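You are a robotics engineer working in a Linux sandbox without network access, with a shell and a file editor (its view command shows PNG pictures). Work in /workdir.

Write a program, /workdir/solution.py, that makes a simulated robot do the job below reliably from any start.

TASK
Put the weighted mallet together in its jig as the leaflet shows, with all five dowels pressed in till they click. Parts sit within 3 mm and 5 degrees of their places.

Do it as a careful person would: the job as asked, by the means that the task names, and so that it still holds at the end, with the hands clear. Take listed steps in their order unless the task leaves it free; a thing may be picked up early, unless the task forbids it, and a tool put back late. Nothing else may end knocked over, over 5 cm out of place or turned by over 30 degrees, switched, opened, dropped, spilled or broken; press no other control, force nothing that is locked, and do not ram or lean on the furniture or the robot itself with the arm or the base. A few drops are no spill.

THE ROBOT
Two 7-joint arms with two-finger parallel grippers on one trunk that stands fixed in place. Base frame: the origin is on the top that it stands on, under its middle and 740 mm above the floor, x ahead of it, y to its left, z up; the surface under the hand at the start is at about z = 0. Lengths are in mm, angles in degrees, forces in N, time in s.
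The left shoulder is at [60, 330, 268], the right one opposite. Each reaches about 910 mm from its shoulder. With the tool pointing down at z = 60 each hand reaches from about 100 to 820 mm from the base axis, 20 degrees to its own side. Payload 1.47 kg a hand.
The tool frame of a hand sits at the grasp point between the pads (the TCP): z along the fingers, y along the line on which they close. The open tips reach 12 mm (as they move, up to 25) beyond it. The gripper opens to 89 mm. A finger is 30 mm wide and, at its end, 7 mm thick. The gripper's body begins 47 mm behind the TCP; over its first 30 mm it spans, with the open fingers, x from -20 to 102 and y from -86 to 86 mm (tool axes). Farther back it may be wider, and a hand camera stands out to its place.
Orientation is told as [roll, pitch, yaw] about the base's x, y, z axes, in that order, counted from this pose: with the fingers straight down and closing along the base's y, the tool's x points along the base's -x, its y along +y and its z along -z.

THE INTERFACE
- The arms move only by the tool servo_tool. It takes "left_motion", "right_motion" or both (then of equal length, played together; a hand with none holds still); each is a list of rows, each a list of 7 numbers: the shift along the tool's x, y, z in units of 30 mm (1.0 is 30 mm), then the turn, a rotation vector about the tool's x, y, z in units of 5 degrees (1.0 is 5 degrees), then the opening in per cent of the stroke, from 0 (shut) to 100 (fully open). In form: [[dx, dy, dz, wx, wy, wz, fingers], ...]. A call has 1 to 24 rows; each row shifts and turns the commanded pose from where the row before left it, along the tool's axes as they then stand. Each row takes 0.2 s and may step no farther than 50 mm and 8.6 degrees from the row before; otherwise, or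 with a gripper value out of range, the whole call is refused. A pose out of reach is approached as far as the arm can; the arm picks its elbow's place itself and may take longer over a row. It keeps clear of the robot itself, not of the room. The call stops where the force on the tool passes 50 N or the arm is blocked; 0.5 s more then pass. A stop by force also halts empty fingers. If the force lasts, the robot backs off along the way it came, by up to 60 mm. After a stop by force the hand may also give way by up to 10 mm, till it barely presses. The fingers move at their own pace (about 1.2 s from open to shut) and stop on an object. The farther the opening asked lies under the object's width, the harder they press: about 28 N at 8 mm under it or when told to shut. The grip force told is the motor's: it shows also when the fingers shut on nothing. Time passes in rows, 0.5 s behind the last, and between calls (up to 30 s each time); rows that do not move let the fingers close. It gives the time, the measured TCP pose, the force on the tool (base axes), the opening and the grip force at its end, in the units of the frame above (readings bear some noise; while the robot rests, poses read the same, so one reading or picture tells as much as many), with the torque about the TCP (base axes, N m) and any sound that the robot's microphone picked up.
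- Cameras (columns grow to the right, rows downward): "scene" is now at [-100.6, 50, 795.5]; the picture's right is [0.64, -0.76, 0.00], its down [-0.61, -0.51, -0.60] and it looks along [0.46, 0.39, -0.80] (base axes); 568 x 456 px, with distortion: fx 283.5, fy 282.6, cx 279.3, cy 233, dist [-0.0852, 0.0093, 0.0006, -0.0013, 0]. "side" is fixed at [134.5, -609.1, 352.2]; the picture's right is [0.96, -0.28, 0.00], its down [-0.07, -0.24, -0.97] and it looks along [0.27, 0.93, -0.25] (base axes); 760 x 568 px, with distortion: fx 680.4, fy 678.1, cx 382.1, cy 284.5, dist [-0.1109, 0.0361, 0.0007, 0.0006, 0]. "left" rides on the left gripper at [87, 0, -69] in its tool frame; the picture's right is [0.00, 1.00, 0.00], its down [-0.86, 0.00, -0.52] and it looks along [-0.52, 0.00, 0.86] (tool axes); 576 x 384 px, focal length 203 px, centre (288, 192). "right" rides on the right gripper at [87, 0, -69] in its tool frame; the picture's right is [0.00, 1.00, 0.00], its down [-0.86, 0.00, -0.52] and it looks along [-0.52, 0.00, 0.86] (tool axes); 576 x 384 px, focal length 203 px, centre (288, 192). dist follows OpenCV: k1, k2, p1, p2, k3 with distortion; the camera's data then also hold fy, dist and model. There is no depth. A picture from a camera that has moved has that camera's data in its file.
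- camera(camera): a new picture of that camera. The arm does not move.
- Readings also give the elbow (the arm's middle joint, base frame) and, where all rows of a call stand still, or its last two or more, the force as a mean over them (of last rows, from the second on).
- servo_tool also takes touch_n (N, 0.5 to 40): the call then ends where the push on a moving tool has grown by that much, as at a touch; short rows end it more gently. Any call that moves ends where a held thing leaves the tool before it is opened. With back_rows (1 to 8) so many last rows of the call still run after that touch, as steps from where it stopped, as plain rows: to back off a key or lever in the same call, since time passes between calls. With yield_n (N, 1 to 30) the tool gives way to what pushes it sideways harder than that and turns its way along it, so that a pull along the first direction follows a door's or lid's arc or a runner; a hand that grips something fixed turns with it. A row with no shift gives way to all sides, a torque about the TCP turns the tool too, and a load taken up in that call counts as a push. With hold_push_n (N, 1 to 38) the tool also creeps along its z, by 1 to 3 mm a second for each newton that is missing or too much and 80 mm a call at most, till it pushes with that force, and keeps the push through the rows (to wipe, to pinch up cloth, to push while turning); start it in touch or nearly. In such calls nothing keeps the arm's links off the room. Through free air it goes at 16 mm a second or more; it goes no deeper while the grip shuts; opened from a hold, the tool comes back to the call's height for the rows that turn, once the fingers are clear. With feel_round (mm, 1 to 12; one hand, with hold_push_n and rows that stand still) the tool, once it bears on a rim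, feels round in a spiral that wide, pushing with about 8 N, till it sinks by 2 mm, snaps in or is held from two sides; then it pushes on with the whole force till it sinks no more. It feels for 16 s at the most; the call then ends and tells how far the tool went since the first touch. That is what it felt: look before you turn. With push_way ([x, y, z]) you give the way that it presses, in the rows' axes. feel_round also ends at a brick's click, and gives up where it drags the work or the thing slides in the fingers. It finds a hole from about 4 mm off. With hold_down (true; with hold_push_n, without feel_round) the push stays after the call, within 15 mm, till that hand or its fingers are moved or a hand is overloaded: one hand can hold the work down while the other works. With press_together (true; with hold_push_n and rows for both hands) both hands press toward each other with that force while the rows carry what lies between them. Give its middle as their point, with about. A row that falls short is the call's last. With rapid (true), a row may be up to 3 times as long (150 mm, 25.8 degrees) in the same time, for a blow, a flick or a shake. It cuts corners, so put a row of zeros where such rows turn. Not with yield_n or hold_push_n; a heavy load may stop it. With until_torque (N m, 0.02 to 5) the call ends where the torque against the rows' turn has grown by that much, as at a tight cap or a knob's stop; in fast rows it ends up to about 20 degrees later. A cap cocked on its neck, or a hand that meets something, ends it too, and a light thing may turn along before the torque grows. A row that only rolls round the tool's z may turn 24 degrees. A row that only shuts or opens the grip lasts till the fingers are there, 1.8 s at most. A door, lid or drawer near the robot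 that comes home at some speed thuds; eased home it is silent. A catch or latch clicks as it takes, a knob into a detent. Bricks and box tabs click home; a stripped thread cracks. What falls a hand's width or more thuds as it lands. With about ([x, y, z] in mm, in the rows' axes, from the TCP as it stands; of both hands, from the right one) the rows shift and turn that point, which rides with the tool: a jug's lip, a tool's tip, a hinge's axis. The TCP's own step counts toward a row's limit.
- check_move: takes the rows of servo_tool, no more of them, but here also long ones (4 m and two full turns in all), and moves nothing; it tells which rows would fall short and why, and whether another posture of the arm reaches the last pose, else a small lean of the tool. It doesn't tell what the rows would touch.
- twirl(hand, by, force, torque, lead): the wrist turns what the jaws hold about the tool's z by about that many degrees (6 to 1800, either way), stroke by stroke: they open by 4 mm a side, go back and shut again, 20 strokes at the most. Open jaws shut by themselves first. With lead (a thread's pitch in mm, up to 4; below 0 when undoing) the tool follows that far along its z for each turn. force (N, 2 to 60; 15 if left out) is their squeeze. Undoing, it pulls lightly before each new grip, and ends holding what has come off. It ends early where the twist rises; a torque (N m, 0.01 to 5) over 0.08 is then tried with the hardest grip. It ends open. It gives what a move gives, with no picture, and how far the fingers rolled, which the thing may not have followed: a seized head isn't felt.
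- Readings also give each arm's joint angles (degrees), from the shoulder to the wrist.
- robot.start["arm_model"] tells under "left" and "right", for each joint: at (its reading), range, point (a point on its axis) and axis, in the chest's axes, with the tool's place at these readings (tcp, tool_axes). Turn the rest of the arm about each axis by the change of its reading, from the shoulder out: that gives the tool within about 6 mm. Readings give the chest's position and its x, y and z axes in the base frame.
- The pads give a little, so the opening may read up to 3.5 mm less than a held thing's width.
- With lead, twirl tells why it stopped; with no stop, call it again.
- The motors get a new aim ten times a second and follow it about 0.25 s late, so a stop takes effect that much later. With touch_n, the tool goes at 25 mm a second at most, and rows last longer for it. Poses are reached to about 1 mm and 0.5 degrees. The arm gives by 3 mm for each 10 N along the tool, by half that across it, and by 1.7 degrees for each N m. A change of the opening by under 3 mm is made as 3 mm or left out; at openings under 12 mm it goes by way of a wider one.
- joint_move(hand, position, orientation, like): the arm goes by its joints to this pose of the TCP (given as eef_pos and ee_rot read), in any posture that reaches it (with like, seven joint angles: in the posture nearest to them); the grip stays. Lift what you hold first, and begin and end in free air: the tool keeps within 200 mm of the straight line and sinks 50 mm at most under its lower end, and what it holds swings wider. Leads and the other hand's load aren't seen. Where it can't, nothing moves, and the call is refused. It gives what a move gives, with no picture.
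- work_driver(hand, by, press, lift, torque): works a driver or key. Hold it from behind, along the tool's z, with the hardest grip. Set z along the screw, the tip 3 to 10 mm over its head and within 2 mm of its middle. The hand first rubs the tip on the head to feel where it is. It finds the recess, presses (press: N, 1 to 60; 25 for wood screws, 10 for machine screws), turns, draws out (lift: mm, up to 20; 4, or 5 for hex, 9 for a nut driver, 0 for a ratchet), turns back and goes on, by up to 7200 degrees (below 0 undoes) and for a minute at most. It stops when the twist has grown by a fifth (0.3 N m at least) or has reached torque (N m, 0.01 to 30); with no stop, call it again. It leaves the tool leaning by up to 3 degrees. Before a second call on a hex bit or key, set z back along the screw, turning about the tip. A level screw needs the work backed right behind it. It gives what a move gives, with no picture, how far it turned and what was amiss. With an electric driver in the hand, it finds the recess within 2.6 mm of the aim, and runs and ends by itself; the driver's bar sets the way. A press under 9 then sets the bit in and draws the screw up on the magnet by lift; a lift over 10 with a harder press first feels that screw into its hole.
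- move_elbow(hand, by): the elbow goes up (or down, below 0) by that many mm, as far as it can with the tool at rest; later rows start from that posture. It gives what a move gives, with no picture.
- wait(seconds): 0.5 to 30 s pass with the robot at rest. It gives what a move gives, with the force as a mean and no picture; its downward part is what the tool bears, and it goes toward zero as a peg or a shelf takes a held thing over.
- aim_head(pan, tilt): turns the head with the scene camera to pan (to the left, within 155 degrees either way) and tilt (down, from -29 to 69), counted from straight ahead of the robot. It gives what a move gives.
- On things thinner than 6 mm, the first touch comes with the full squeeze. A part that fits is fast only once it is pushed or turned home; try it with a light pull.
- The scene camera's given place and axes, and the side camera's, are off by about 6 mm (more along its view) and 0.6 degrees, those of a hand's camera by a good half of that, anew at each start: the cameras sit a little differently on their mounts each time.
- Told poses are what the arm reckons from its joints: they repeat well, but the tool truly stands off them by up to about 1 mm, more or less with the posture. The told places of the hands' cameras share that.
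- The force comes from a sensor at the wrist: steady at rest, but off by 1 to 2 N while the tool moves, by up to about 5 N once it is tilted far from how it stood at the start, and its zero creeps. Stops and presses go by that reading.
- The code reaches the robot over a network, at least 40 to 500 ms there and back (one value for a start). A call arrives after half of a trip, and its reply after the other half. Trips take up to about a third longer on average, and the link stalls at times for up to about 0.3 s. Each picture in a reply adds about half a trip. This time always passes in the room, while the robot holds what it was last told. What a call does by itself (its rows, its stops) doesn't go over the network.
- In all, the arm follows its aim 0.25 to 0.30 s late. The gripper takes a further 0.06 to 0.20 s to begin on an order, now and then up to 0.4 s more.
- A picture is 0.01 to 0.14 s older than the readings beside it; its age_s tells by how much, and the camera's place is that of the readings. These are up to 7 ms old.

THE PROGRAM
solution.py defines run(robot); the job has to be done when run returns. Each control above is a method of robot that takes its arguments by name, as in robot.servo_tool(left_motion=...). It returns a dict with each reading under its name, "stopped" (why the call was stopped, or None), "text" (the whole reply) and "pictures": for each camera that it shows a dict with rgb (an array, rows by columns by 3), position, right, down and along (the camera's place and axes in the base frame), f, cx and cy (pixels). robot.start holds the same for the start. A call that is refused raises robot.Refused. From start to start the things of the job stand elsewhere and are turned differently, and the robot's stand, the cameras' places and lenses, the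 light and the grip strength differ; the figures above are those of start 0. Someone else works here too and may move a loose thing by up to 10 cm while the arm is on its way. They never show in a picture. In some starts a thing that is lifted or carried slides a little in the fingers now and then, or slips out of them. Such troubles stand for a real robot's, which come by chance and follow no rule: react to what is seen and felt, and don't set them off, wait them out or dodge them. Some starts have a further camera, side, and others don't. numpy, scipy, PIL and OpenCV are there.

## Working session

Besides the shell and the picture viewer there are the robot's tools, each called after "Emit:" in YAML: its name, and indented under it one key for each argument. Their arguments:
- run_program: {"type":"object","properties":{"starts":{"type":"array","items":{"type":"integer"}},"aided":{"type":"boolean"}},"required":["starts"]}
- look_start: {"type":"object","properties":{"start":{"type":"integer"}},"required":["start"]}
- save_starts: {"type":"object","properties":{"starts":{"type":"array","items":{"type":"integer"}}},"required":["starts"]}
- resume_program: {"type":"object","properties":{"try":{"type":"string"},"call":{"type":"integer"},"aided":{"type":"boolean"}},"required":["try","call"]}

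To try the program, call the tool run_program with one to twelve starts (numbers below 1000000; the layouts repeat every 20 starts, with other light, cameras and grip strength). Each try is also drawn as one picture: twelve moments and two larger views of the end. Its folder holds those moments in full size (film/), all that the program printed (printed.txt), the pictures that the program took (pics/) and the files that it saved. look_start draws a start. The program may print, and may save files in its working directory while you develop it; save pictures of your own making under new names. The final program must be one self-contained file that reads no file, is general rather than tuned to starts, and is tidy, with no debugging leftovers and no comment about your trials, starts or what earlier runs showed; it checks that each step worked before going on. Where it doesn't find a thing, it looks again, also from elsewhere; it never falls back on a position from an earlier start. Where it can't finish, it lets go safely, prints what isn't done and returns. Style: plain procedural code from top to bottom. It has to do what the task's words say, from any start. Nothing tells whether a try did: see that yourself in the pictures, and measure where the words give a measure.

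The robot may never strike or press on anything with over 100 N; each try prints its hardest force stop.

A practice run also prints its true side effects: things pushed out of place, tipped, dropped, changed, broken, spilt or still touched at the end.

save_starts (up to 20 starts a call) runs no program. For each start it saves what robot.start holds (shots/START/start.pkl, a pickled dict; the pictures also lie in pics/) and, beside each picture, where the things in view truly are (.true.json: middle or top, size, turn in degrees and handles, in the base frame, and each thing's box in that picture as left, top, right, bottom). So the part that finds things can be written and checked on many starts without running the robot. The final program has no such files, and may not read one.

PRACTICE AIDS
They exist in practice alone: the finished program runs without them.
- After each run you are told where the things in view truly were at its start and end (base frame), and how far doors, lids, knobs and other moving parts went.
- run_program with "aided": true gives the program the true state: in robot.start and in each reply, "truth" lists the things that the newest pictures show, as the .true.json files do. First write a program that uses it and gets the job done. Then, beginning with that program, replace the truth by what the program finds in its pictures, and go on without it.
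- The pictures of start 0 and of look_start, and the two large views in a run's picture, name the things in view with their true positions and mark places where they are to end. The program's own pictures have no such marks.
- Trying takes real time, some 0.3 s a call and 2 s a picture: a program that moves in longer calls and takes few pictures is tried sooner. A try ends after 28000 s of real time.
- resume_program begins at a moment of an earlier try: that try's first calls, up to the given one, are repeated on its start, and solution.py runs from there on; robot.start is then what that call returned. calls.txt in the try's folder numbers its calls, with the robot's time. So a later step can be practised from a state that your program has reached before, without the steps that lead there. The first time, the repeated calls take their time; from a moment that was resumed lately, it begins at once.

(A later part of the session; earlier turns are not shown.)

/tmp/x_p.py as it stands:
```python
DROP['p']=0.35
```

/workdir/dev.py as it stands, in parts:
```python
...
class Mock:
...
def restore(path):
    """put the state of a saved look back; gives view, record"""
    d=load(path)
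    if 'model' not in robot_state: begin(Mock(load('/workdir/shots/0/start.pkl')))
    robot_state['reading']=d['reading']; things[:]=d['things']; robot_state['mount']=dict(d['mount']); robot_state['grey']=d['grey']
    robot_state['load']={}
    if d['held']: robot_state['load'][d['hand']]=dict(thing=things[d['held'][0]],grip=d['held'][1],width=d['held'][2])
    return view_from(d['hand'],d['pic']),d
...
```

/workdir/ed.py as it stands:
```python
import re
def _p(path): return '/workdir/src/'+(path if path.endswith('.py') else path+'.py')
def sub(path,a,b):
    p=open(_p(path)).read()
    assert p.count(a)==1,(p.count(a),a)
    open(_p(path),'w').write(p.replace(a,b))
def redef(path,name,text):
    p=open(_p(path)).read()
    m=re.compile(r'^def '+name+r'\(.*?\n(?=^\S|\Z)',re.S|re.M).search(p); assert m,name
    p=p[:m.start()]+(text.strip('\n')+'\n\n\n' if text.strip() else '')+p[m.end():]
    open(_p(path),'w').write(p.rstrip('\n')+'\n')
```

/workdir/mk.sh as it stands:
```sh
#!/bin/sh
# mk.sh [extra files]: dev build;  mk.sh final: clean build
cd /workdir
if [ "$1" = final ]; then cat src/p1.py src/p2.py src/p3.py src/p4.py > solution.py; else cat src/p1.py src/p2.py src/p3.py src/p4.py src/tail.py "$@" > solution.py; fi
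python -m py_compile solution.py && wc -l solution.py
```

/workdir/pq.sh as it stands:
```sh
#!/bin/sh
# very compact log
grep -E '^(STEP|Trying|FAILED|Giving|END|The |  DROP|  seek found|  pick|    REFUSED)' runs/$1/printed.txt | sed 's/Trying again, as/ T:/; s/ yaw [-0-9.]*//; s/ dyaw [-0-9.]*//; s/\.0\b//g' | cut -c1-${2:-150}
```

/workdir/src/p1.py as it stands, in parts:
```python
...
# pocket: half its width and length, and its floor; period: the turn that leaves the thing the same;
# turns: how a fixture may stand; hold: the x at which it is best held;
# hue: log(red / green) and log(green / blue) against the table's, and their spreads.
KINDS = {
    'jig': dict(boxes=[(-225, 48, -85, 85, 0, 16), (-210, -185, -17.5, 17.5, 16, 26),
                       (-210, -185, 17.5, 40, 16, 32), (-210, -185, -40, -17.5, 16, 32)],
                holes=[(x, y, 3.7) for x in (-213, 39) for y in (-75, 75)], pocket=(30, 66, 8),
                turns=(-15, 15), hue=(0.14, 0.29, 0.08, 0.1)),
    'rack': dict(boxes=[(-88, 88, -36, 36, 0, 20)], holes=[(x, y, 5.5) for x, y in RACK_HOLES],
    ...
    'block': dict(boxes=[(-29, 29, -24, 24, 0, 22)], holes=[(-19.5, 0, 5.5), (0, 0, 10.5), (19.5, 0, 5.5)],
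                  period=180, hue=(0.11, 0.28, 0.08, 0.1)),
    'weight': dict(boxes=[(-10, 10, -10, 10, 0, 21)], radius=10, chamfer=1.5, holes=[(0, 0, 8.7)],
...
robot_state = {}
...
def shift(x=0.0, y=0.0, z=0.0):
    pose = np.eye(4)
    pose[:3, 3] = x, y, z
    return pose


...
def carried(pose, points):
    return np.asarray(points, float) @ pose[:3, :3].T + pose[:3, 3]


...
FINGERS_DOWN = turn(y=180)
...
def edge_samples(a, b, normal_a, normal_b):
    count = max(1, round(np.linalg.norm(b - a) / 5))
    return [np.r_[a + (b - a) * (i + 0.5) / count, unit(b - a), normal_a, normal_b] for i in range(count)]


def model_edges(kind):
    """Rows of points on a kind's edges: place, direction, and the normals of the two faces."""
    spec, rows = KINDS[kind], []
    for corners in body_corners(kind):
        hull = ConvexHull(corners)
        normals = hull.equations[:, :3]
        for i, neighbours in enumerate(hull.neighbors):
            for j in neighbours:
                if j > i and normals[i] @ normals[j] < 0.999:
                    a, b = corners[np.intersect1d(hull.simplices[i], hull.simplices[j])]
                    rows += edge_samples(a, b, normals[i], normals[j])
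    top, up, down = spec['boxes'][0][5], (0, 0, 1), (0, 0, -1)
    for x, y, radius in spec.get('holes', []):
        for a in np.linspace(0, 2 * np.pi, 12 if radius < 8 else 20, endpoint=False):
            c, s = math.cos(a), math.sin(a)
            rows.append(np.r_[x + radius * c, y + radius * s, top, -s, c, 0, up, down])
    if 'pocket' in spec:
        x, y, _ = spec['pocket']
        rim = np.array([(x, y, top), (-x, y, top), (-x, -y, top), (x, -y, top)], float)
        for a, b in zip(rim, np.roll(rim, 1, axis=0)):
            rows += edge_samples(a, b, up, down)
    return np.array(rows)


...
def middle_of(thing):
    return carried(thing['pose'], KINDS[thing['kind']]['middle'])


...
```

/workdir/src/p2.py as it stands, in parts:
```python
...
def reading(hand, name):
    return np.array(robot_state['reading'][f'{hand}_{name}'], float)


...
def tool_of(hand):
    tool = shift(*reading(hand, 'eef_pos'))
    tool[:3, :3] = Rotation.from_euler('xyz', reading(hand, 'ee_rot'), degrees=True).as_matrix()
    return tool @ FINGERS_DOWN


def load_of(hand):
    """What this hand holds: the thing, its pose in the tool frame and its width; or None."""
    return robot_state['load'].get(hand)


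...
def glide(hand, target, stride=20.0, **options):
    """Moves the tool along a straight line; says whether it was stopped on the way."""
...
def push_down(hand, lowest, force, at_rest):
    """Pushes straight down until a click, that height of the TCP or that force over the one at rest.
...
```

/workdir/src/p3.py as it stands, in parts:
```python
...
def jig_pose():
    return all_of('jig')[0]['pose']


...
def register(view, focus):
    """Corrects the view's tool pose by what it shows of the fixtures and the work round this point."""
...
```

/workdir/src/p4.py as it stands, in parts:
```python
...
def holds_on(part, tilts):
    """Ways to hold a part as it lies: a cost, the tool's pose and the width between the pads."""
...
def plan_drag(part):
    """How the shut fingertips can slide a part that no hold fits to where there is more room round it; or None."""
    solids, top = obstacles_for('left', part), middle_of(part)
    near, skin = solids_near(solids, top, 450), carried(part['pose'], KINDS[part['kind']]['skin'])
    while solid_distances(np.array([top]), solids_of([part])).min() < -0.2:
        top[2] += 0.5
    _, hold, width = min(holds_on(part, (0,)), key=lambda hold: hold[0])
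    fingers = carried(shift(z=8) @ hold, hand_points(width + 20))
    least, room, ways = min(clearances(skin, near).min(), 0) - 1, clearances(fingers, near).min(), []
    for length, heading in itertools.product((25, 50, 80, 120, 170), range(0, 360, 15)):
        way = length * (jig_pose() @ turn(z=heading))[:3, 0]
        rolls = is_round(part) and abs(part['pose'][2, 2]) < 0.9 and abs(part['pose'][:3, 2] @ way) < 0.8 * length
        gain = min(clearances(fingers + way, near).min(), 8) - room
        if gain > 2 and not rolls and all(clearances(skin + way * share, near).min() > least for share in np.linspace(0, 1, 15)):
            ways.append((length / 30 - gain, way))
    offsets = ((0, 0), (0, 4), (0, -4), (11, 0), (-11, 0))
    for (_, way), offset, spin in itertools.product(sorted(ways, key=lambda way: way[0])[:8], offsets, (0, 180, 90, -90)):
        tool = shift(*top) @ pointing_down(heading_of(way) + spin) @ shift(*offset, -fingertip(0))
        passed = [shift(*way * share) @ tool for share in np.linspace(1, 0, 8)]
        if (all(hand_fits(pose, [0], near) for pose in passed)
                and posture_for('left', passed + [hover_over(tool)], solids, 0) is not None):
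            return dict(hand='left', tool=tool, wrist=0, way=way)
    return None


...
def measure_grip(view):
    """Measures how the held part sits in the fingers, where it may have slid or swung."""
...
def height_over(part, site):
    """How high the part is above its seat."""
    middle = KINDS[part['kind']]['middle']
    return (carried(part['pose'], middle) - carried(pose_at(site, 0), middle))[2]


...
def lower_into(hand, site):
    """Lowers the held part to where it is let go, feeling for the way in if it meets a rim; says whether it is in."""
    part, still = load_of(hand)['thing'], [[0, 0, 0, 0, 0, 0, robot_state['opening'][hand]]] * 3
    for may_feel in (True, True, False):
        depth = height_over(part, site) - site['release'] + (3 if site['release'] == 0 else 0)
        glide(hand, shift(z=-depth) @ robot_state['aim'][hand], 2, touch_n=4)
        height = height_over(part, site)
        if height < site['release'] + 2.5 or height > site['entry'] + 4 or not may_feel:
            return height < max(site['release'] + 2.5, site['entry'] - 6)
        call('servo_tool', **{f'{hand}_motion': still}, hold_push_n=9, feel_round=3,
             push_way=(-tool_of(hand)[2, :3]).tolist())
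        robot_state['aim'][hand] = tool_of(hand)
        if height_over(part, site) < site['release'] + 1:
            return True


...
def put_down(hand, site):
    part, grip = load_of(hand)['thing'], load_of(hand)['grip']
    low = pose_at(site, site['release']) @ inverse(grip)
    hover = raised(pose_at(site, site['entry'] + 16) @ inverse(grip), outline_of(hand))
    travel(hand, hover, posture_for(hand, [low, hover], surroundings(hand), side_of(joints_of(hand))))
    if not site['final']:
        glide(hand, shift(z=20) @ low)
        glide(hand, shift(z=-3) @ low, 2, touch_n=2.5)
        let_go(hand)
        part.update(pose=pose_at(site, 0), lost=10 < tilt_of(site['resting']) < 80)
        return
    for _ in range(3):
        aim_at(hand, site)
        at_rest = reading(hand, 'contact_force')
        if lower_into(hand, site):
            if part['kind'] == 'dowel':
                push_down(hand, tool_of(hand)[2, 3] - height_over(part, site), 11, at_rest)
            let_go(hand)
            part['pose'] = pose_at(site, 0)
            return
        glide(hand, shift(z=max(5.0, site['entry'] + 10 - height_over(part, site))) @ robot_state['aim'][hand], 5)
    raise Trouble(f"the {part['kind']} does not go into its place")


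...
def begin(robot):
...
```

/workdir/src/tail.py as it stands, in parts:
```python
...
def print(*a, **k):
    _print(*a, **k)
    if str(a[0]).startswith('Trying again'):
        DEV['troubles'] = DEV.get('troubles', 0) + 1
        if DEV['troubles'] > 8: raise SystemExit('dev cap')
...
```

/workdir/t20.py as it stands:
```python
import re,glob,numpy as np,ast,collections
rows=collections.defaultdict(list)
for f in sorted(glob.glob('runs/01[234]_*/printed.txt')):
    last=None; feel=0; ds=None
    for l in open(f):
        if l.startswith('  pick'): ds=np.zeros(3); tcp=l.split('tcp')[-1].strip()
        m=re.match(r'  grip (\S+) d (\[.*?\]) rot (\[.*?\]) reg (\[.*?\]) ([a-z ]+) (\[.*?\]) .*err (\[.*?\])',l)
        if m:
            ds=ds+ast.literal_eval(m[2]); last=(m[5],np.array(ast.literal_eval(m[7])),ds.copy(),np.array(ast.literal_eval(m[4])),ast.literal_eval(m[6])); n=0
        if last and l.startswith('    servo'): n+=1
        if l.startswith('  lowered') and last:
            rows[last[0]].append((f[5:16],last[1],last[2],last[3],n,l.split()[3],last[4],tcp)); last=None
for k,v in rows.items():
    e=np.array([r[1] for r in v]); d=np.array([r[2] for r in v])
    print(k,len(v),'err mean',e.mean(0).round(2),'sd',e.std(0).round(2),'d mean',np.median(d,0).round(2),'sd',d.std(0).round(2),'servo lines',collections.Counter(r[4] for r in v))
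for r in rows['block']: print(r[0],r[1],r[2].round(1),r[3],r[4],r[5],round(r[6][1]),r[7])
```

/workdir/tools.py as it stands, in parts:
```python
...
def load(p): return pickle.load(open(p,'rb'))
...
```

```bash
cd /workdir; cat > t21.py <<'EOF'
import sys,glob,collections
exec(open('/workdir/dev.py').read())
files=collections.defaultdict(list)
for run in sorted(glob.glob('runs/01[34]_*')):
    prev=None
    for p in sorted(glob.glob(run+'/v*.pkl')):
        d=load(p)
        if d['tag'][0]=='aim_at' and prev!='aim_at': files[d['things'][d['held'][0]]['kind']].append(p)
        prev=d['tag'][0]
begin(Mock(load('/workdir/shots/0/start.pkl')))
base={k:v['edges'].copy() for k,v in KINDS.items() if 'edges' in v}
TN={'marked cheek':'marked cheek','red cheek':'red cheek','handle':'mallet handle','block':'core block'}
for kind in ('block','handle','red cheek','marked cheek'):
    for inset in (0,0.2,0.4,0.6):
        e=base[kind].copy(); e[:,:3]-=inset*(e[:,6:9]+e[:,9:12]); KINDS[kind]['edges']=e
        ds=[];sc=[];es=[]
        for p in files[kind]:
            v,d=restore(p); l=load_of(v['hand']); g=l['grip']; m=KINDS[kind]['middle']
            v=register(v,jig_pose()[:3,3]); sc.append(measure_grip(v)); ds.append(carried(l['grip'],m)-carried(g,m))
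            mid=middle_of(l['thing']); t=min((np.array(i['centre']) for i in d['truth'] if i['name']==TN[kind]),key=lambda c:np.linalg.norm(c-mid)); es.append((mid-t)@v['tool'][:3,:3])
        print(kind,len(ds),inset,'d',np.median(ds,0).round(2),np.std(ds,0).round(2),'err(tool)',np.mean(es,0).round(2),np.std(es,0).round(2),'score %.3f'%np.mean(sc))
    KINDS[kind]['edges']=base[kind]
EOF
timeout 570 python t21.py
```

```text
block 21 0 d [-0.84  0.01  1.12] [0.47 0.11 1.05] err(tool) [-0.77 -0.16  0.57] [0.56 0.79 0.33] score 0.728
block 21 0.2 d [-0.3   0.05  0.62] [0.48 0.12 1.02] err(tool) [-0.28 -0.13  0.13] [0.56 0.79 0.33] score 0.754
block 21 0.4 d [0.22 0.1  0.19] [0.49 0.13 0.99] err(tool) [ 0.21 -0.11 -0.32] [0.57 0.79 0.34] score 0.758
block 21 0.6 d [ 0.75  0.11 -0.38] [0.48 0.13 0.99] err(tool) [ 0.68 -0.09 -0.78] [0.58 0.79 0.33] score 0.738
handle 10 0 d [ 0.03 -0.07  0.87] [0.67 0.13 0.58] err(tool) [ 0.38 -0.4   0.08] [0.6  0.43 0.45] score 0.720
handle 10 0.2 d [ 0.17 -0.16  0.14] [0.67 0.17 0.8 ] err(tool) [ 0.46 -0.48 -0.83] [0.62 0.46 0.67] score 0.711
handle 10 0.4 d [ 0.2  -0.19 -0.88] [0.66 0.19 1.06] err(tool) [ 0.42 -0.52 -1.89] [0.64 0.46 0.95] score 0.696
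handle 10 0.6 d [ 0.29  0.09 -1.22] [0.64 0.25 1.34] err(tool) [ 0.52 -0.33 -2.63] [0.67 0.5  1.22] score 0.639
red cheek 10 0 d [-0.31  0.07  0.24] [0.45 0.11 0.6 ] err(tool) [ 0.23 -0.03  0.14] [0.45 0.53 0.18] score 0.793
red cheek 10 0.2 d [ 0.1   0.08 -0.27] [0.42 0.12 0.61] err(tool) [ 0.62 -0.03 -0.35] [0.43 0.53 0.16] score 0.795
red cheek 10 0.4 d [ 0.48  0.09 -0.73] [0.4  0.12 0.63] err(tool) [ 0.99 -0.04 -0.84] [0.41 0.53 0.15] score 0.756
red cheek 10 0.6 d [ 0.92  0.1  -1.26] [0.38 0.12 0.63] err(tool) [ 1.37 -0.04 -1.37] [0.42 0.52 0.18] score 0.686
marked cheek 10 0 d [-0.26  0.08  0.22] [0.71 0.11 0.61] err(tool) [ 0.02 -0.12  0.03] [0.47 0.53 0.33] score 0.763
marked cheek 10 0.2 d [ 0.08  0.09 -0.3 ] [0.72 0.11 0.61] err(tool) [ 0.38 -0.12 -0.5 ] [0.48 0.53 0.32] score 0.757
marked cheek 10 0.4 d [ 0.42  0.1  -0.83] [0.73 0.11 0.63] err(tool) [ 0.75 -0.12 -1.04] [0.52 0.53 0.33] score 0.715
marked cheek 10 0.6 d [ 0.76  0.08 -1.42] [0.76 0.12 0.66] err(tool) [ 1.12 -0.11 -1.59] [0.57 0.52 0.36] score 0.653
```

```bash
cd /workdir; cat > /tmp/e.py <<'EOF'
import sys; sys.path.insert(0,'/workdir')
from ed import *
sub('p1',"""                  period=180, hue=(0.11, 0.28, 0.08, 0.1)),""","""                  eased=0.3, period=180, hue=(0.11, 0.28, 0.08, 0.1)),""")
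sub('p1',"""# turns: how a fixture may stand; hold: the x at which it is best held;
""","""# turns: how a fixture may stand; hold: the x at which it is best held; eased: how much its edges are taken off;
""")
sub('p1',"""                    a, b = corners[np.intersect1d(hull.simplices[i], hull.simplices[j])]
                    rows += edge_samples(a, b, normals[i], normals[j])
""","""                    ends = corners[np.intersect1d(hull.simplices[i], hull.simplices[j])]
                    rows += edge_samples(*ends - spec.get('eased', 0) * (normals[i] + normals[j]), normals[i], normals[j])
""")
sub('p4',"return height < max(site['release'] + 2.5, site['entry'] - 6)","return height < max(site['release'] + 2.5, site['entry'] - 14)")
sub('p4',"""        at_rest = reading(hand, 'contact_force')
        if lower_into(hand, site):
            if part['kind'] == 'dowel':
                push_down(hand, tool_of(hand)[2, 3] - height_over(part, site), 11, at_rest)
""","""        at_rest, centred = reading(hand, 'contact_force'), robot_state['aim'][hand]
        if lower_into(hand, site):
            if part['kind'] == 'dowel':
                push_down(hand, tool_of(hand)[2, 3] - height_over(part, site), 11, at_rest)
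            elif site['release'] == 0:
                glide(hand, shift(z=tool_of(hand)[2, 3] - centred[2, 3]) @ centred, 0.5, touch_n=3)
""")
sub('p4',"""    _, hold, width = min(holds_on(part, (0,)), key=lambda hold: hold[0])
""","""    _, hold, width = min(holds_on(part, (0,)), key=lambda hold: hold[0], default=(0, shift(*top) @ FINGERS_DOWN, 60))
""")
EOF
python /tmp/e.py; echo "DROP['p']=0.6; DROP['kinds']=['handle','block','red cheek','marked cheek']" > /tmp/x_p.py; ./mk.sh src/x_drop.py /tmp/x_p.py
```

```text
1780 solution.py
```

Emit:
run_program:
  starts: [17,19,38,45]
  aided: true

```text
start 17: the program ran to its end; ended at 980 s after 555 calls; force stops 0; side effects: none; picture: runs/015_start17/film.png
truly, at the start (base frame, mm): marked cheek middle [255.0, 324.0, 9.0], turned -14.0 degrees; mallet handle middle [371.0, 225.0, 11.0], turned -91.0 degrees; red cheek middle [398.0, 391.0, 9.0], turned -94.0 degrees; core block middle [187.0, -119.0, 11.0], turned -16.0 degrees; brass weight middle [440.0, -164.0, 11.0], turned -64.0 degrees; core block middle [567.0, -138.0, 11.0], turned 83.0 degrees; brass weight middle [123.0, -19.0, 11.0], turned 51.0 degrees; dowel middle [308.0, -38.0, 31.0], turned -90.0 degrees; dowel middle [344.0, -82.0, 31.0], turned -90.0 degrees; dowel middle [380.0, -38.0, 31.0], turned -90.0 degrees; dowel middle [416.0, -82.0, 31.0], turned -90.0 degrees; dowel middle [452.0, -38.0, 31.0], turned -90.0 degrees; vice screw middle [376.0, -301.0, 18.0], turned -89.0 degrees; leaflet middle [672.0, 131.0, 133.0], turned -90.0 degrees; vice screw middle [376.0, -371.0, 18.0], turned -91.0 degrees
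truly, at the end (base frame, mm): marked cheek middle [464.0, 100.0, 17.0], turned 90.0 degrees; mallet handle middle [370.0, 101.0, 37.0], turned -90.0 degrees; red cheek middle [464.0, 100.0, 57.0], turned -90.0 degrees; core block middle [465.0, 141.0, 37.0], turned -90.0 degrees; brass weight middle [464.0, 59.0, 37.0], turned -58.0 degrees; core block middle [464.0, 59.0, 37.0], turned 89.0 degrees; brass weight middle [465.0, 142.0, 37.0], turned 61.0 degrees; dowel middle [445.0, 141.0, 39.0], turned -78.0 degrees; dowel middle [445.0, 59.0, 39.0], turned -77.0 degrees; dowel middle [464.0, 100.0, 39.0], turned -78.0 degrees; dowel middle [484.0, 141.0, 39.0], turned -88.0 degrees; dowel middle [484.0, 59.0, 39.0], turned -77.0 degrees; leaflet middle [672.0, 131.0, 133.0], turned -90.0 degrees; vice screw middle [376.0, -436.0, 18.0], turned -88.0 degrees; vice screw middle [376.0, -371.0, 18.0], turned -91.0 degrees; vice screw middle [376.0, -301.0, 18.0], turned -89.0 degrees
2, 42.1] yaw -0.0 tilt 0.0 | err [0.2, 0.2, 5.1] ttilt 0
    servo [466.4, 59.4, 72.3] aim [466.2, 59.2, 65.4] F [0.5, 0.7, -0.2] gap 0.0  stopped in row 19 (left hand): the force on the tool changed by as muc
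  pushed to 10 N: tcp z 72.3 clicks 5
  pressed 10: felt 0.9
    look 78 inspect [914s]
  inspect 0.5 [0.82, 0.82, 0.54, 0.12, 0.08, 0.2, 0.19] off [0.5, 0.1, 0.5] weight [465.9, 59.5, 37.0] yaw -0.0 tilt 0.1 | err [-0.1, 0.5, -0.0] ttilt 0
STEP ('red cheek', 0, 0) [914s] real 522
    jm left [549.0, 7.0, 221.0] like [29.0, 6.0, 2.0, 123.0, 51.0, 23.0, 69.0] got [22.0, 6.0, 9.0, 123.0, 49.0, 22.0, 70.0] 
    jm left [595.0, 122.0, 266.0] like [25.0, 1.0, 5.0, 125.0, 101.0, -2.0, 14.0] got [18.0, 1.0, 11.0, 125.0, 101.0, -2.0, 14.0] 
    jm left [547.0, 328.0, 166.0] like [9.0, 7.0, 6.0, 124.0, 133.0, -22.0, -35.0] got [6.0, 7.0, 8.0, 125.0, 132.0, -22.0, -35.0] 
    jm left [398.0, 391.0, 99.0] like [-1.0, 14.0, 0.0, 124.0, 165.0, -43.0, -84.0] got [-3.0, 14.0, 2.0, 124.0, 164.0, -43.0, -83.0] 
    look 79 line_up_over [930s]
  confirm True [0.87, 0.83, 0.35] red cheek [397.8, 390.8, 9.0] yaw 175.4 tilt 0.0 | err [-0.2, -0.2, -0.0] dyaw -0.6 ttilt 0
  pick left final head 85 tilt 10 w 58.0+12 tcp [0.0, 1.1, 26.4]
    jm left [464.0, 254.0, 113.0] like [7.0, 28.0, 15.0, 103.0, 159.0, -56.0, -61.0] got [5.0, 28.0, 19.0, 102.0, 157.0, -57.0, -59.0] 
    jm left [466.0, 100.0, 108.0] like [20.0, 43.0, 25.0, 82.0, 153.0, -67.0, -38.0] got [18.0, 44.0, 27.0, 82.0, 152.0, -68.0, -37.0] 
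    look 80 aim_at [944s]
  grip 0.71 d [-0.6, 0.1, 0.0] rot [-0.0, 0.2, 0.0] reg [-0.0, 0.1, -0.5] red cheek [466.1, 100.4, 90.5] yaw 179.9 tilt 0.3 | err [0.1, 0.4, -0.5] dyaw -0.1 ttilt 0
    look 81 aim_at [948s]
  grip 0.74 d [-0.0, 0.0, 0.0] rot [0.0, -0.0, 0.0] reg [0.3, 0.3, -0.2] red cheek [466.3, 100.3, 82.3] yaw 179.9 tilt 0.3 | err [0.3, 0.3, -0.7] dyaw -0.1 ttilt 0
    servo [465.2, 100.1, 90.4] aim [465.1, 100.2, 71.2] F [0.1, 1.0, -1.9] gap 57.9  stopped in row 8 (left hand): the force on the tool changed by as much
  lowered True height -1.6 (release 0, entry 18)
    servo [463.7, 99.9, 72.9] aim [465.1, 100.2, 73.0] F [-0.1, 0.9, -0.5] gap 57.9  stopped in row 2 (left hand): the force on the tool changed by as much
    look 82 inspect [978s]
  inspect -0.3 [0.65, 0.64, 0.3, 0.23, 0.23, 0.29] off [-1.8, 0.1, -0.3] red cheek [464.1, 100.8, 56.7] yaw -0.2 tilt 0.2 | err [0.1, 0.8, -0.3] dyaw -0.2 ttilt 0
The mallet is put together.
END [980s] real 582 looks 82

start 19: the program ran to its end; ended at 883 s after 535 calls; force stops 0; side effects: none; picture: runs/015_start19/film.png
truly, at the start (base frame, mm): marked cheek middle [171.0, 458.0, 9.0], turned 110.0 degrees; mallet handle middle [368.0, 357.0, 11.0], turned -97.0 degrees; red cheek middle [461.0, 496.0, 9.0], turned -26.0 degrees; core block middle [277.0, -49.0, 11.0], turned 85.0 degrees; brass weight middle [282.0, -134.0, 11.0], turned -51.0 degrees; core block middle [237.0, 32.0, 11.0], turned 178.0 degrees; brass weight middle [473.0, -82.0, 11.0], turned 125.0 degrees; dowel middle [308.0, 62.0, 31.0], turned -90.0 degrees; dowel middle [344.0, 18.0, 31.0], turned -90.0 degrees; dowel middle [380.0, 62.0, 31.0], turned -90.0 degrees; dowel middle [416.0, 18.0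, 31.0], turned -90.0 degrees; dowel middle [452.0, 62.0, 31.0], turned -90.0 degrees; leaflet middle [647.0, 145.0, 133.0], turned -97.0 degrees; vice screw middle [376.0, -201.0, 18.0], turned -89.0 degrees; vice screw middle [376.0, -271.0, 18.0], turned -91.0 degrees; vice screw middle [376.0, -336.0, 18.0], turned -88.0 degrees
truly, at the end (base frame, mm): marked cheek middle [465.0, 201.0, 17.0], turned -90.0 degrees; mallet handle middle [370.0, 200.0, 37.0], turned -90.0 degrees; red cheek middle [465.0, 200.0, 57.0], turned 90.0 degrees; core block middle [464.0, 160.0, 37.0], turned 90.0 degrees; brass weight middle [465.0, 242.0, 37.0], turned -59.0 degrees; core block middle [464.0, 241.0, 37.0], turned -90.0 degrees; brass weight middle [464.0, 159.0, 37.0], turned 121.0 degrees; dowel middle [445.0, 241.0, 39.0], turned -80.0 degrees; dowel middle [445.0, 159.0, 39.0], turned -79.0 degrees; dowel middle [465.0, 201.0, 38.0], turned -78.0 degrees; dowel middle [484.0, 242.0, 39.0], turned -90.0 degrees; dowel middle [484.0, 159.0, 39.0], turned -90.0 degrees; leaflet middle [647.0, 145.0, 133.0], turned -97.0 degrees; vice screw middle [376.0, -336.0, 18.0], turned -88.0 degrees; vice screw middle [376.0, -271.0, 18.0], turned -91.0 degrees; vice screw middle [376.0, -201.0, 18.0], turned -89.0 degrees
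k 70 aim_at [792s]
  grip 0.70 d [0.1, 0.0, -0.1] rot [0.0, 0.2, -0.0] reg [0.3, -0.0, -0.2] weight [465.3, 160.1, 65.6] yaw 0.1 tilt 0.4 | err [0.3, 0.1, 0.6] ttilt 0
    look 71 aim_at [795s]
  grip 0.75 d [0.1, -0.0, -0.0] rot [-0.0, 0.2, -0.0] reg [0.1, -0.1, -0.1] weight [464.3, 160.0, 65.3] yaw -0.4 tilt 0.3 | err [0.3, -0.0, 0.3] ttilt 1
    look 72 aim_at [798s]
  grip 0.70 d [0.0, 0.0, -0.1] rot [0.0, 0.1, -0.0] reg [0.3, -0.2, -0.3] weight [465.6, 159.4, 65.8] yaw -0.4 tilt 0.2 | err [0.6, -0.6, 0.8] ttilt 1
  lowered True height 14.0 (release 14, entry 22)
    look 73 inspect [811s]
  inspect 5.5 [0.57, 0.62, 0.62, 0.2, 0.12, 0.2, 0.1] off [0.7, -0.3, 5.5] weight [465.5, 159.1, 42.0] yaw -0.2 tilt 0.0 | err [1.5, 0.1, 5.0] ttilt 0
    servo [465.9, 159.0, 79.7] aim [465.5, 159.1, 65.4] F [0.4, -0.3, -0.5] gap 0.0  stopped in row 16 (left hand): the force on the tool changed by as muc
  pushed to 10 N: tcp z 71.8 clicks 5
  pressed 10: felt 0.4
    look 74 inspect [839s]
  inspect 0.5 [0.81, 0.8, 0.58, 0.15, 0.09, 0.22, 0.2] off [-0.6, -0.2, 0.5] weight [464.2, 159.2, 37.0] yaw -0.2 tilt 0.1 | err [0.2, 0.2, 0.0] ttilt 0
STEP ('red cheek', 0, 0) [839s] real 434
    jm left [505.0, 320.0, 110.0] like [2.0, 5.0, -1.0, 132.0, 0.0, 43.0, 33.0] got [11.0, 5.0, -10.0, 132.0, 2.0, 43.0, 32.0] 
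    look 75 line_up_over [846s]
  confirm True [0.94, 0.9] red cheek [460.9, 495.6, 9.0] yaw 63.7 tilt 0.0 | err [-0.1, -0.4, 0.0] dyaw -0.3 ttilt 0
  pick left final head -26 tilt 0 w 58.0+12 tcp [0.0, -21.4, 24.1]
    jm left [465.0, 221.0, 106.0] like [15.0, 1.0, 0.0, 137.0, 0.0, 41.0, 105.0] got [6.0, 1.0, 9.0, 138.0, -0.0, 41.0, 105.0] 
    look 76 aim_at [863s]
  grip 0.86 d [-0.9, 0.0, 1.0] rot [-0.1, -0.1, 0.2] reg [0.2, -0.1, 0.0] red cheek [465.0, 198.9, 89.9] yaw 179.4 tilt 0.3 | err [-0.0, -0.1, -0.1] dyaw -0.6 ttilt 0
    look 77 aim_at [867s]
  grip 0.85 d [-0.0, -0.0, 0.0] rot [-0.0, -0.0, 0.0] reg [0.2, -0.1, -0.2] red cheek [464.6, 199.9, 82.0] yaw 179.9 tilt 0.1 | err [-0.4, -0.1, 0.0] dyaw -0.1 ttilt 0
    servo [464.9, 222.2, 73.3] aim [464.6, 222.2, 70.1] F [0.2, -0.7, -0.3] gap 57.9  stopped in row 15 (left hand): the force on the tool changed by as muc
  lowered True height 0.1 (release 0, entry 18)
    look 78 inspect [880s]
  inspect 0.5 [0.84, 0.83, 0.83, 0.31, 0.21, 0.19] off [0.2, 0.1, 0.5] red cheek [464.9, 199.9, 57.5] yaw -0.1 tilt 0.1 | err [-0.1, -0.1, 0.5] dyaw -0.1 ttilt 0
The mallet is put together.
END [883s] real 456 looks 78

start 38: the program ran to its end; ended at 1047 s after 543 calls; force stops 0; side effects: none; picture: runs/015_start38/film.png
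truly, at the start (base frame, mm): marked cheek middle [153.0, 143.0, 9.0], turned -102.0 degrees; mallet handle middle [377.0, 252.0, 11.0], turned -95.0 degrees; red cheek middle [450.0, 376.0, 9.0], turned -107.0 degrees; core block middle [155.0, -202.0, 11.0], turned -126.0 degrees; brass weight middle [210.0, -118.0, 11.0], turned -36.0 degrees; core block middle [457.0, -201.0, 11.0], turned 72.0 degrees; brass weight middle [632.0, -207.0, 11.0], turned -33.0 degrees; dowel middle [308.0, -38.0, 31.0], turned -90.0 degrees; dowel middle [344.0, -82.0, 31.0], turned -90.0 degrees; dowel middle [380.0, -38.0, 31.0], turned -90.0 degrees; dowel middle [416.0, -82.0, 31.0], turned -90.0 degrees; dowel middle [452.0, -38.0, 31.0], turned -90.0 degrees; vice screw middle [376.0, -301.0, 18.0], turned -89.0 degrees; leaflet middle [659.0, 134.0, 133.0], turned -96.0 degrees; vice screw middle [376.0, -371.0, 18.0], turned -91.0 degrees; vice screw middle [376.0, -436.0, 18.0], turned -88.0 degrees
truly, at the end (base frame, mm): marked cheek middle [465.0, 100.0, 17.0], turned 90.0 degrees; mallet handle middle [371.0, 100.0, 37.0], turned -90.0 degrees; red cheek middle [465.0, 100.0, 57.0], turned 90.0 degrees; core block middle [465.0, 140.0, 37.0], turned -90.0 degrees; brass weight middle [464.0, 140.0, 37.0], turned -32.0 degrees; core block middle [465.0, 59.0, 37.0], turned 90.0 degrees; brass weight middle [465.0, 59.0, 37.0], turned -35.0 degrees; dowel middle [445.0, 141.0, 39.0], turned -79.0 degrees; dowel middle [446.0, 59.0, 39.0], turned -81.0 degrees; dowel middle [465.0, 100.0, 39.0], turned -90.0 degrees; dowel middle [485.0, 141.0, 38.0], turned -81.0 degrees; dowel middle [485.0, 59.0, 38.0], turned -78.0 degrees; leaflet middle [659.0, 134.0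, 133.0], turned -96.0 degrees; vice screw middle [376.0, -436.0, 18.0], turned -88.0 degrees; vice screw middle [376.0, -371.0, 18.0], turned -91.0 degrees; vice screw middle [376.0, -301.0, 18.0], turned -89.0 degrees
.5] yaw 0.2 tilt 0.0 | err [0.2, 0.1, -0.5] ttilt 0
  pick left final head 0 tilt 0 w 20+12 tcp [0.0, 0.0, 34.1]
    look 70 aim_at [943s]
  grip 0.71 d [0.4, 0.2, 1.0] rot [-0.0, 0.3, 0.0] reg [-0.1, 0.5, -0.3] weight [464.3, 59.2, 91.0] yaw 0.4 tilt 0.5 | err [-0.7, 0.2, -0.0] ttilt 0
    look 71 aim_at [948s]
  grip 0.63 d [0.1, 0.0, -0.1] rot [-0.0, 0.2, -0.0] reg [-0.2, 0.4, -0.0] weight [465.3, 59.5, 66.6] yaw 0.4 tilt 0.2 | err [-0.7, 0.5, -0.4] ttilt 0
  lowered True height 13.9 (release 14, entry 22)
    look 72 inspect [962s]
  inspect 2.7 [0.56, 0.58, 0.58, 0.16, 0.12, 0.17, 0.09] off [-0.5, 0.0, 2.7] weight [464.2, 59.2, 39.2] yaw 0.3 tilt 0.0 | err [-0.8, 0.2, 2.2] ttilt 0
    servo [464.1, 59.2, 72.3] aim [464.2, 59.2, 65.4] F [-0.3, 0.7, 0.7] gap 0.0  stopped in row 19 (left hand): the force on the tool changed by as muc
  pushed to 10 N: tcp z 72.3 clicks 5
  pressed 10: felt 0.9
    look 73 inspect [988s]
  inspect 0.4 [0.84, 0.84, 0.55, 0.1, 0.09, 0.25, 0.21] off [0.1, 0.0, 0.4] weight [464.8, 59.2, 36.9] yaw 0.3 tilt 0.0 | err [-0.2, 0.2, -0.1] ttilt 0
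STEP ('red cheek', 0, 0) [988s] real 533
    jm left [449.0, 378.0, 99.0] like [69.0, 3.0, -80.0, 139.0, 16.0, 46.0, -130.0] got [58.0, 1.0, -69.0, 139.0, 14.0, 46.0, -128.0] 
    look 74 line_up_over [1000s]
  confirm True [0.86, 0.82] red cheek [450.0, 376.3, 9.0] yaw 163.5 tilt 0.0 | err [-0.0, 0.3, -0.0] dyaw 0.5 ttilt 0
  pick left final head -107 tilt 10 w 58.0+12 tcp [-0.0, -1.1, 26.4]
    look 75 aim_at [1021s]
  grip 0.80 d [0.8, 0.2, -1.0] rot [-0.0, 0.1, -0.2] reg [-0.2, 0.3, -0.0] red cheek [464.0, 101.4, 91.9] yaw 0.6 tilt 0.2 | err [-0.0, 0.4, 0.9] dyaw 0.6 ttilt 0
    look 76 aim_at [1026s]
  grip 0.78 d [0.2, 0.0, -0.1] rot [0.0, -0.0, 0.0] reg [-0.3, 0.5, 0.1] red cheek [464.9, 100.6, 82.6] yaw 0.1 tilt 0.3 | err [-0.1, 0.6, 0.6] dyaw 0.1 ttilt 0
    look 77 aim_at [1030s]
  grip 0.81 d [-0.0, -0.0, -0.0] rot [-0.0, 0.0, -0.0] reg [-0.1, 0.5, 0.0] red cheek [463.8, 100.4, 82.4] yaw 0.2 tilt 0.1 | err [-0.2, 0.4, 0.4] dyaw 0.2 ttilt 0
    servo [465.0, 98.1, 73.7] aim [464.4, 97.5, 69.7] F [-0.1, 0.3, 0.0] gap 58.0  stopped in row 14 (left hand): the force on the tool changed by as muc
  lowered True height 0.5 (release 0, entry 18)
    look 78 inspect [1044s]
  inspect 0.4 [0.76, 0.75, 0.76, 0.32, 0.3, 0.18] off [0.5, -0.0, 0.4] red cheek [464.7, 100.2, 57.4] yaw 0.6 tilt 0.1 | err [-0.3, 0.2, 0.4] dyaw 0.6 ttilt 0
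The mallet is put together.
END [1047s] real 560 looks 78

start 45: the program ran to its end; ended at 1148 s after 599 calls; force stops 0; side effects: none; picture: runs/015_start45/film.png
truly, at the start (base frame, mm): marked cheek middle [213.0, 362.0, 9.0], turned -54.0 degrees; mallet handle middle [329.0, 242.0, 11.0], turned -93.0 degrees; red cheek middle [449.0, 376.0, 9.0], turned -90.0 degrees; core block middle [98.0, -188.0, 11.0], turned 160.0 degrees; brass weight middle [461.0, -37.0, 11.0], turned 1.0 degrees; core block middle [538.0, -184.0, 11.0], turned -159.0 degrees; brass weight middle [437.0, -109.0, 11.0], turned -121.0 degrees; dowel middle [258.0, -38.0, 31.0], turned -90.0 degrees; dowel middle [294.0, -82.0, 31.0], turned -90.0 degrees; dowel middle [330.0, -38.0, 31.0], turned -90.0 degrees; dowel middle [366.0, -82.0, 31.0], turned -90.0 degrees; dowel middle [402.0, -38.0, 31.0], turned -90.0 degrees; vice screw middle [326.0, -301.0, 18.0], turned -89.0 degrees; vice screw middle [326.0, -371.0, 18.0], turned -91.0 degrees; leaflet middle [601.0, 84.0, 133.0], turned -93.0 degrees; vice screw middle [326.0, -436.0, 18.0], turned -88.0 degrees
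truly, at the end (base frame, mm): marked cheek middle [415.0, 100.0, 17.0], turned 90.0 degrees; mallet handle middle [321.0, 100.0, 37.0], turned 90.0 degrees; red cheek middle [415.0, 100.0, 57.0], turned 90.0 degrees; core block middle [415.0, 142.0, 37.0], turned 90.0 degrees; brass weight middle [414.0, 59.0, 37.0], turned -39.0 degrees; core block middle [415.0, 59.0, 37.0], turned -90.0 degrees; brass weight middle [415.0, 141.0, 37.0], turned -97.0 degrees; dowel middle [396.0, 141.0, 39.0], turned -78.0 degrees; dowel middle [396.0, 59.0, 39.0], turned -94.0 degrees; dowel middle [415.0, 100.0, 39.0], turned -90.0 degrees; dowel middle [435.0, 141.0, 40.0], turned -89.0 degrees; dowel middle [435.0, 59.0, 38.0], turned -79.0 degrees; leaflet middle [601.0, 84.0, 133.0], turned -93.0 degrees; vice screw middle [326.0, -436.0, 18.0], turned -88.0 degrees; vice screw middle [326.0, -371.0, 18.0], turned -91.0 degrees; vice screw middle [326.0, -301.0, 18.0], turned -89.0 degrees
 0.3, 0.0] dyaw 0.2 ttilt 0
  pick left final head -90 tilt 0 w 58.0+12 tcp [-0.0, -21.4, 24.1]
  DROP share 0.12 at [29.0, 246.0, 92.0] in jig
Trying again, as the red cheek slipped out of the fingers.
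  seek red cheek [442.5, 347.2, 92.1] yaw 21.8 tilt 0.2 | err [-6.5, -28.8, 83.1] dyaw 21.8 ttilt 0 [1062s]
    look 80 look_at [1071s]
    look 81 look_at [1076s]
    look 82 look_at [1080s]
  anyhow 150 0.87 (3 views) red cheek [443.5, 346.3, 9.0] yaw 19.8 tilt 0.0 | err [-1.5, 0.3, 0.0] dyaw -0.2 ttilt 0
  anyhow 150 0.34 (3 views) red cheek [437.1, 364.1, 9.0] yaw 19.8 tilt 0.0 | err [-7.9, 18.1, 0.0] dyaw -0.2 ttilt 0
    jm left [443.0, 346.0, 124.0] like [-2.0, -7.0, 0.0, 144.0, -0.0, 44.0, 68.0] got [-9.0, -7.0, 6.0, 144.0, 1.0, 44.0, 67.0] 
    look 83 look_at [1093s]
    look 84 look_at [1098s]
    look 85 look_at [1102s]
  anyhow 24 0.84 (3 views) red cheek [443.5, 346.0, 9.0] yaw 19.8 tilt 0.0 | err [-1.5, -0.0, 0.0] dyaw -0.2 ttilt 0
  anyhow 24 0.37 (3 views) red cheek [450.0, 328.1, 9.0] yaw 19.8 tilt 0.0 | err [5.0, -17.9, 0.0] dyaw -0.2 ttilt 0
  seek found red cheek [443.5, 346.0, 9.0] yaw 19.8 tilt 0.0 | err [-1.5, -0.0, 0.0] dyaw -0.2 ttilt 0
    look 86 line_up_over [1109s]
  confirm True [0.91, 0.87, 0.38] red cheek [443.5, 346.2, 9.0] yaw 19.8 tilt 0.0 | err [-1.5, 0.2, 0.0] dyaw -0.2 ttilt 0
  pick left final head -70 tilt 0 w 58.0+12 tcp [0.0, 0.0, 24.1]
    jm left [449.0, 225.0, 107.0] like [17.0, -2.0, -2.0, 141.0, -0.0, 41.0, 25.0] got [6.0, -2.0, 9.0, 141.0, 0.0, 41.0, 24.0] 
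    jm left [414.0, 101.0, 106.0] like [33.0, 2.0, 0.0, 137.0, -0.0, 41.0, 122.0] got [15.0, 2.0, 18.0, 137.0, -1.0, 41.0, 123.0] 
    look 87 aim_at [1128s]
  grip 0.79 d [-0.1, -0.2, 0.3] rot [-0.2, 0.0, 0.1] reg [0.0, 0.3, -0.4] red cheek [413.3, 101.5, 90.7] yaw 179.3 tilt 0.2 | err [-0.7, 0.5, -0.3] dyaw -0.7 ttilt 1
    look 88 aim_at [1131s]
  grip 0.81 d [0.0, -0.0, -0.0] rot [-0.1, 0.0, -0.0] reg [0.2, 0.3, -0.4] red cheek [413.7, 101.2, 81.8] yaw 179.8 tilt 0.3 | err [-1.3, 0.2, -0.2] dyaw -0.2 ttilt 1
    servo [414.6, 100.5, 72.7] aim [414.3, 100.7, 69.7] F [-0.5, -0.3, 0.1] gap 57.9  stopped in row 14 (left hand): the force on the tool changed by as muc
  lowered True height 0.3 (release 0, entry 18)
    look 89 inspect [1146s]
  inspect 0.5 [0.73, 0.73, 0.73, 0.28, 0.15, 0.2] off [0.1, -0.0, 0.5] red cheek [413.8, 101.1, 57.5] yaw -0.3 tilt 0.1 | err [-1.2, 1.1, 0.5] dyaw -0.3 ttilt 0
The mallet is put together.
END [1148s] real 619 looks 89
```

```bash
cd /workdir; for s in 17 19 38 45; do echo "== $s"; ./pq.sh 015_start$s 130 | grep -v -E "^STEP|pick left final head [-0-9]* tilt 0 w [0-9]*\+12"; done; sed -i 's/01\[234\]_/015_/; $d' t20.py; python t20.py
```

```text
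== 17
  DROP share 0.69 at [-89, 41, 95] in jig
 T: the handle slipped out of the fingers.
  seek found handle [377.1, 202.4, 22.5] tilt 14.7 | err [0.1, 0.4, -0.5] ttilt 16
  pick left final head 12 tilt 15 w 32+12 tcp [-88, -0, 31.6]
  DROP share 0.75 at [-45, -43, 94] in jig
 T: the block slipped out of the fingers.
  seek found block [394.4, 49.4, 27] tilt 0 | err [-0.6, 0.4, 0] ttilt 180
  pick left spare [372, 225, 0] head -77 tilt 0 w 48+11 tcp [0, 0, 37.9]
  pick left final head 85 tilt 10 w 58+12 tcp [0, 1.1, 26.4]
The mallet is put together.
END [980s] real 582 looks 82
== 19
  pick left final head -71 tilt 10 w 58+12 tcp [0, -1.1, 29.4]
  DROP share 0.00 at [-297, 258, 91] in jig
 T: the marked cheek slipped out of the fingers.
  seek found marked cheek [170.9, 457.9, 9] tilt 0 | err [-0.1, -0.1, 0] ttilt 0
  pick left final head -71 tilt 10 w 58+12 tcp [0, -1.1, 29.4]
  DROP share 0.67 at [-87, 53, 94] in jig
 T: the handle slipped out of the fingers.
  seek found handle [385, 356, 11] tilt 0 | err [0, -0, 0] ttilt 0
The mallet is put together.
END [883s] real 456 looks 78
== 38
  pick left final head 78 tilt 10 w 58+12 tcp [0, -1.1, 29.4]
  DROP share 0.73 at [-88, -26, 117] in jig
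 T: the marked cheek slipped out of the fingers.
  seek found marked cheek [374.2, 73.5, 25] tilt 0 | err [-0.8, -0.5, 0] ttilt 0
  DROP share 1.00 at [-95, -1, 93] in jig
 T: the handle slipped out of the fingers.
  seek found handle [371.3, 99.4, 37] tilt 0 | err [0.3, -0.6, 0] ttilt 0
  pick left final head 54 tilt 10 w 58+12 tcp [-0, -1.1, 30.4]
  pick left spare [355, 46, 16] head -15 tilt 25 w 20+12 tcp [-4.1, 1.1, 35.1]
  pick left final head -107 tilt 10 w 58+12 tcp [-0, -1.1, 26.4]
The mallet is put together.
END [1047s] real 560 looks 78
== 45
  pick left final head -54 tilt 10 w 58+12 tcp [0, 20.4, 29.4]
 T: the fingers did not close on the marked cheek.
  DROP share 0.39 at [-104, 73, 128] in jig
 T: the marked cheek slipped out of the fingers.
  seek found marked cheek [314.3, 171.5, 25] tilt 0 | err [-0.7, 0.5, 0] ttilt 0
  DROP share 0.14 at [-77, 63, 102] in jig
 T: the handle slipped out of the fingers.
  seek found handle [374.6, 250.2, 11] tilt 0 | err [-1.4, 0.2, 0] ttilt 180
  pick left spare [329, 243, 0] head 70 tilt 25 w 48+12 tcp [3.3, -0, 34.1]
  pick left final head -159 tilt 0 w 58+8 tcp [-0, 15.8, 28.1]
  DROP share 1.00 at [-1, -41, 93] in jig
 T: the block slipped out of the fingers.
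  seek found block [413.6, 59.7, 36.9] tilt 0.2 | err [-1.4, 0.7, -0.1] ttilt 0
  DROP share 0.12 at [29, 246, 92] in jig
 T: the red cheek slipped out of the fingers.
  seek found red cheek [443.5, 346, 9] tilt 0 | err [-1.5, -0, 0] ttilt 0
The mallet is put together.
END [1148s] real 619 looks 89
marked cheek 4 err mean [-0.32  0.08 -0.25] sd [0.33 0.41 0.3 ] d mean [-0.75  0.05  0.15] sd [0.22 0.15 0.51] servo lines Counter({0: 4})
dowel 20 err mean [0.03 0.37 0.3 ] sd [0.76 0.5  0.62] d mean [0.1 0.  0.3] sd [0.2  0.14 0.45] servo lines Counter({2: 18, 1: 2})
handle 3 err mean [ 0.03  0.83 -0.33] sd [0.71 0.42 0.12] d mean [ 0.1 -0.2  1.4] sd [0.26 0.17 0.9 ] servo lines Counter({1: 3})
block 7 err mean [-0.03  0.01  0.26] sd [0.58 0.4  0.15] d mean [ 0.1  0.1 -0.1] sd [0.37 0.12 0.36] servo lines Counter({1: 5, 2: 2})
weight 8 err mean [0.06 0.15 0.57] sd [0.9  0.51 0.48] d mean [0.5  0.1  0.05] sd [0.42 0.14 0.72] servo lines Counter({0: 6, 1: 2})
red cheek 4 err mean [-0.4   0.2  -0.12] sd [0.58 0.19 0.4 ] d mean [-0.35  0.05  0.15] sd [0.72 0.15 0.76] servo lines Counter({1: 4})
```

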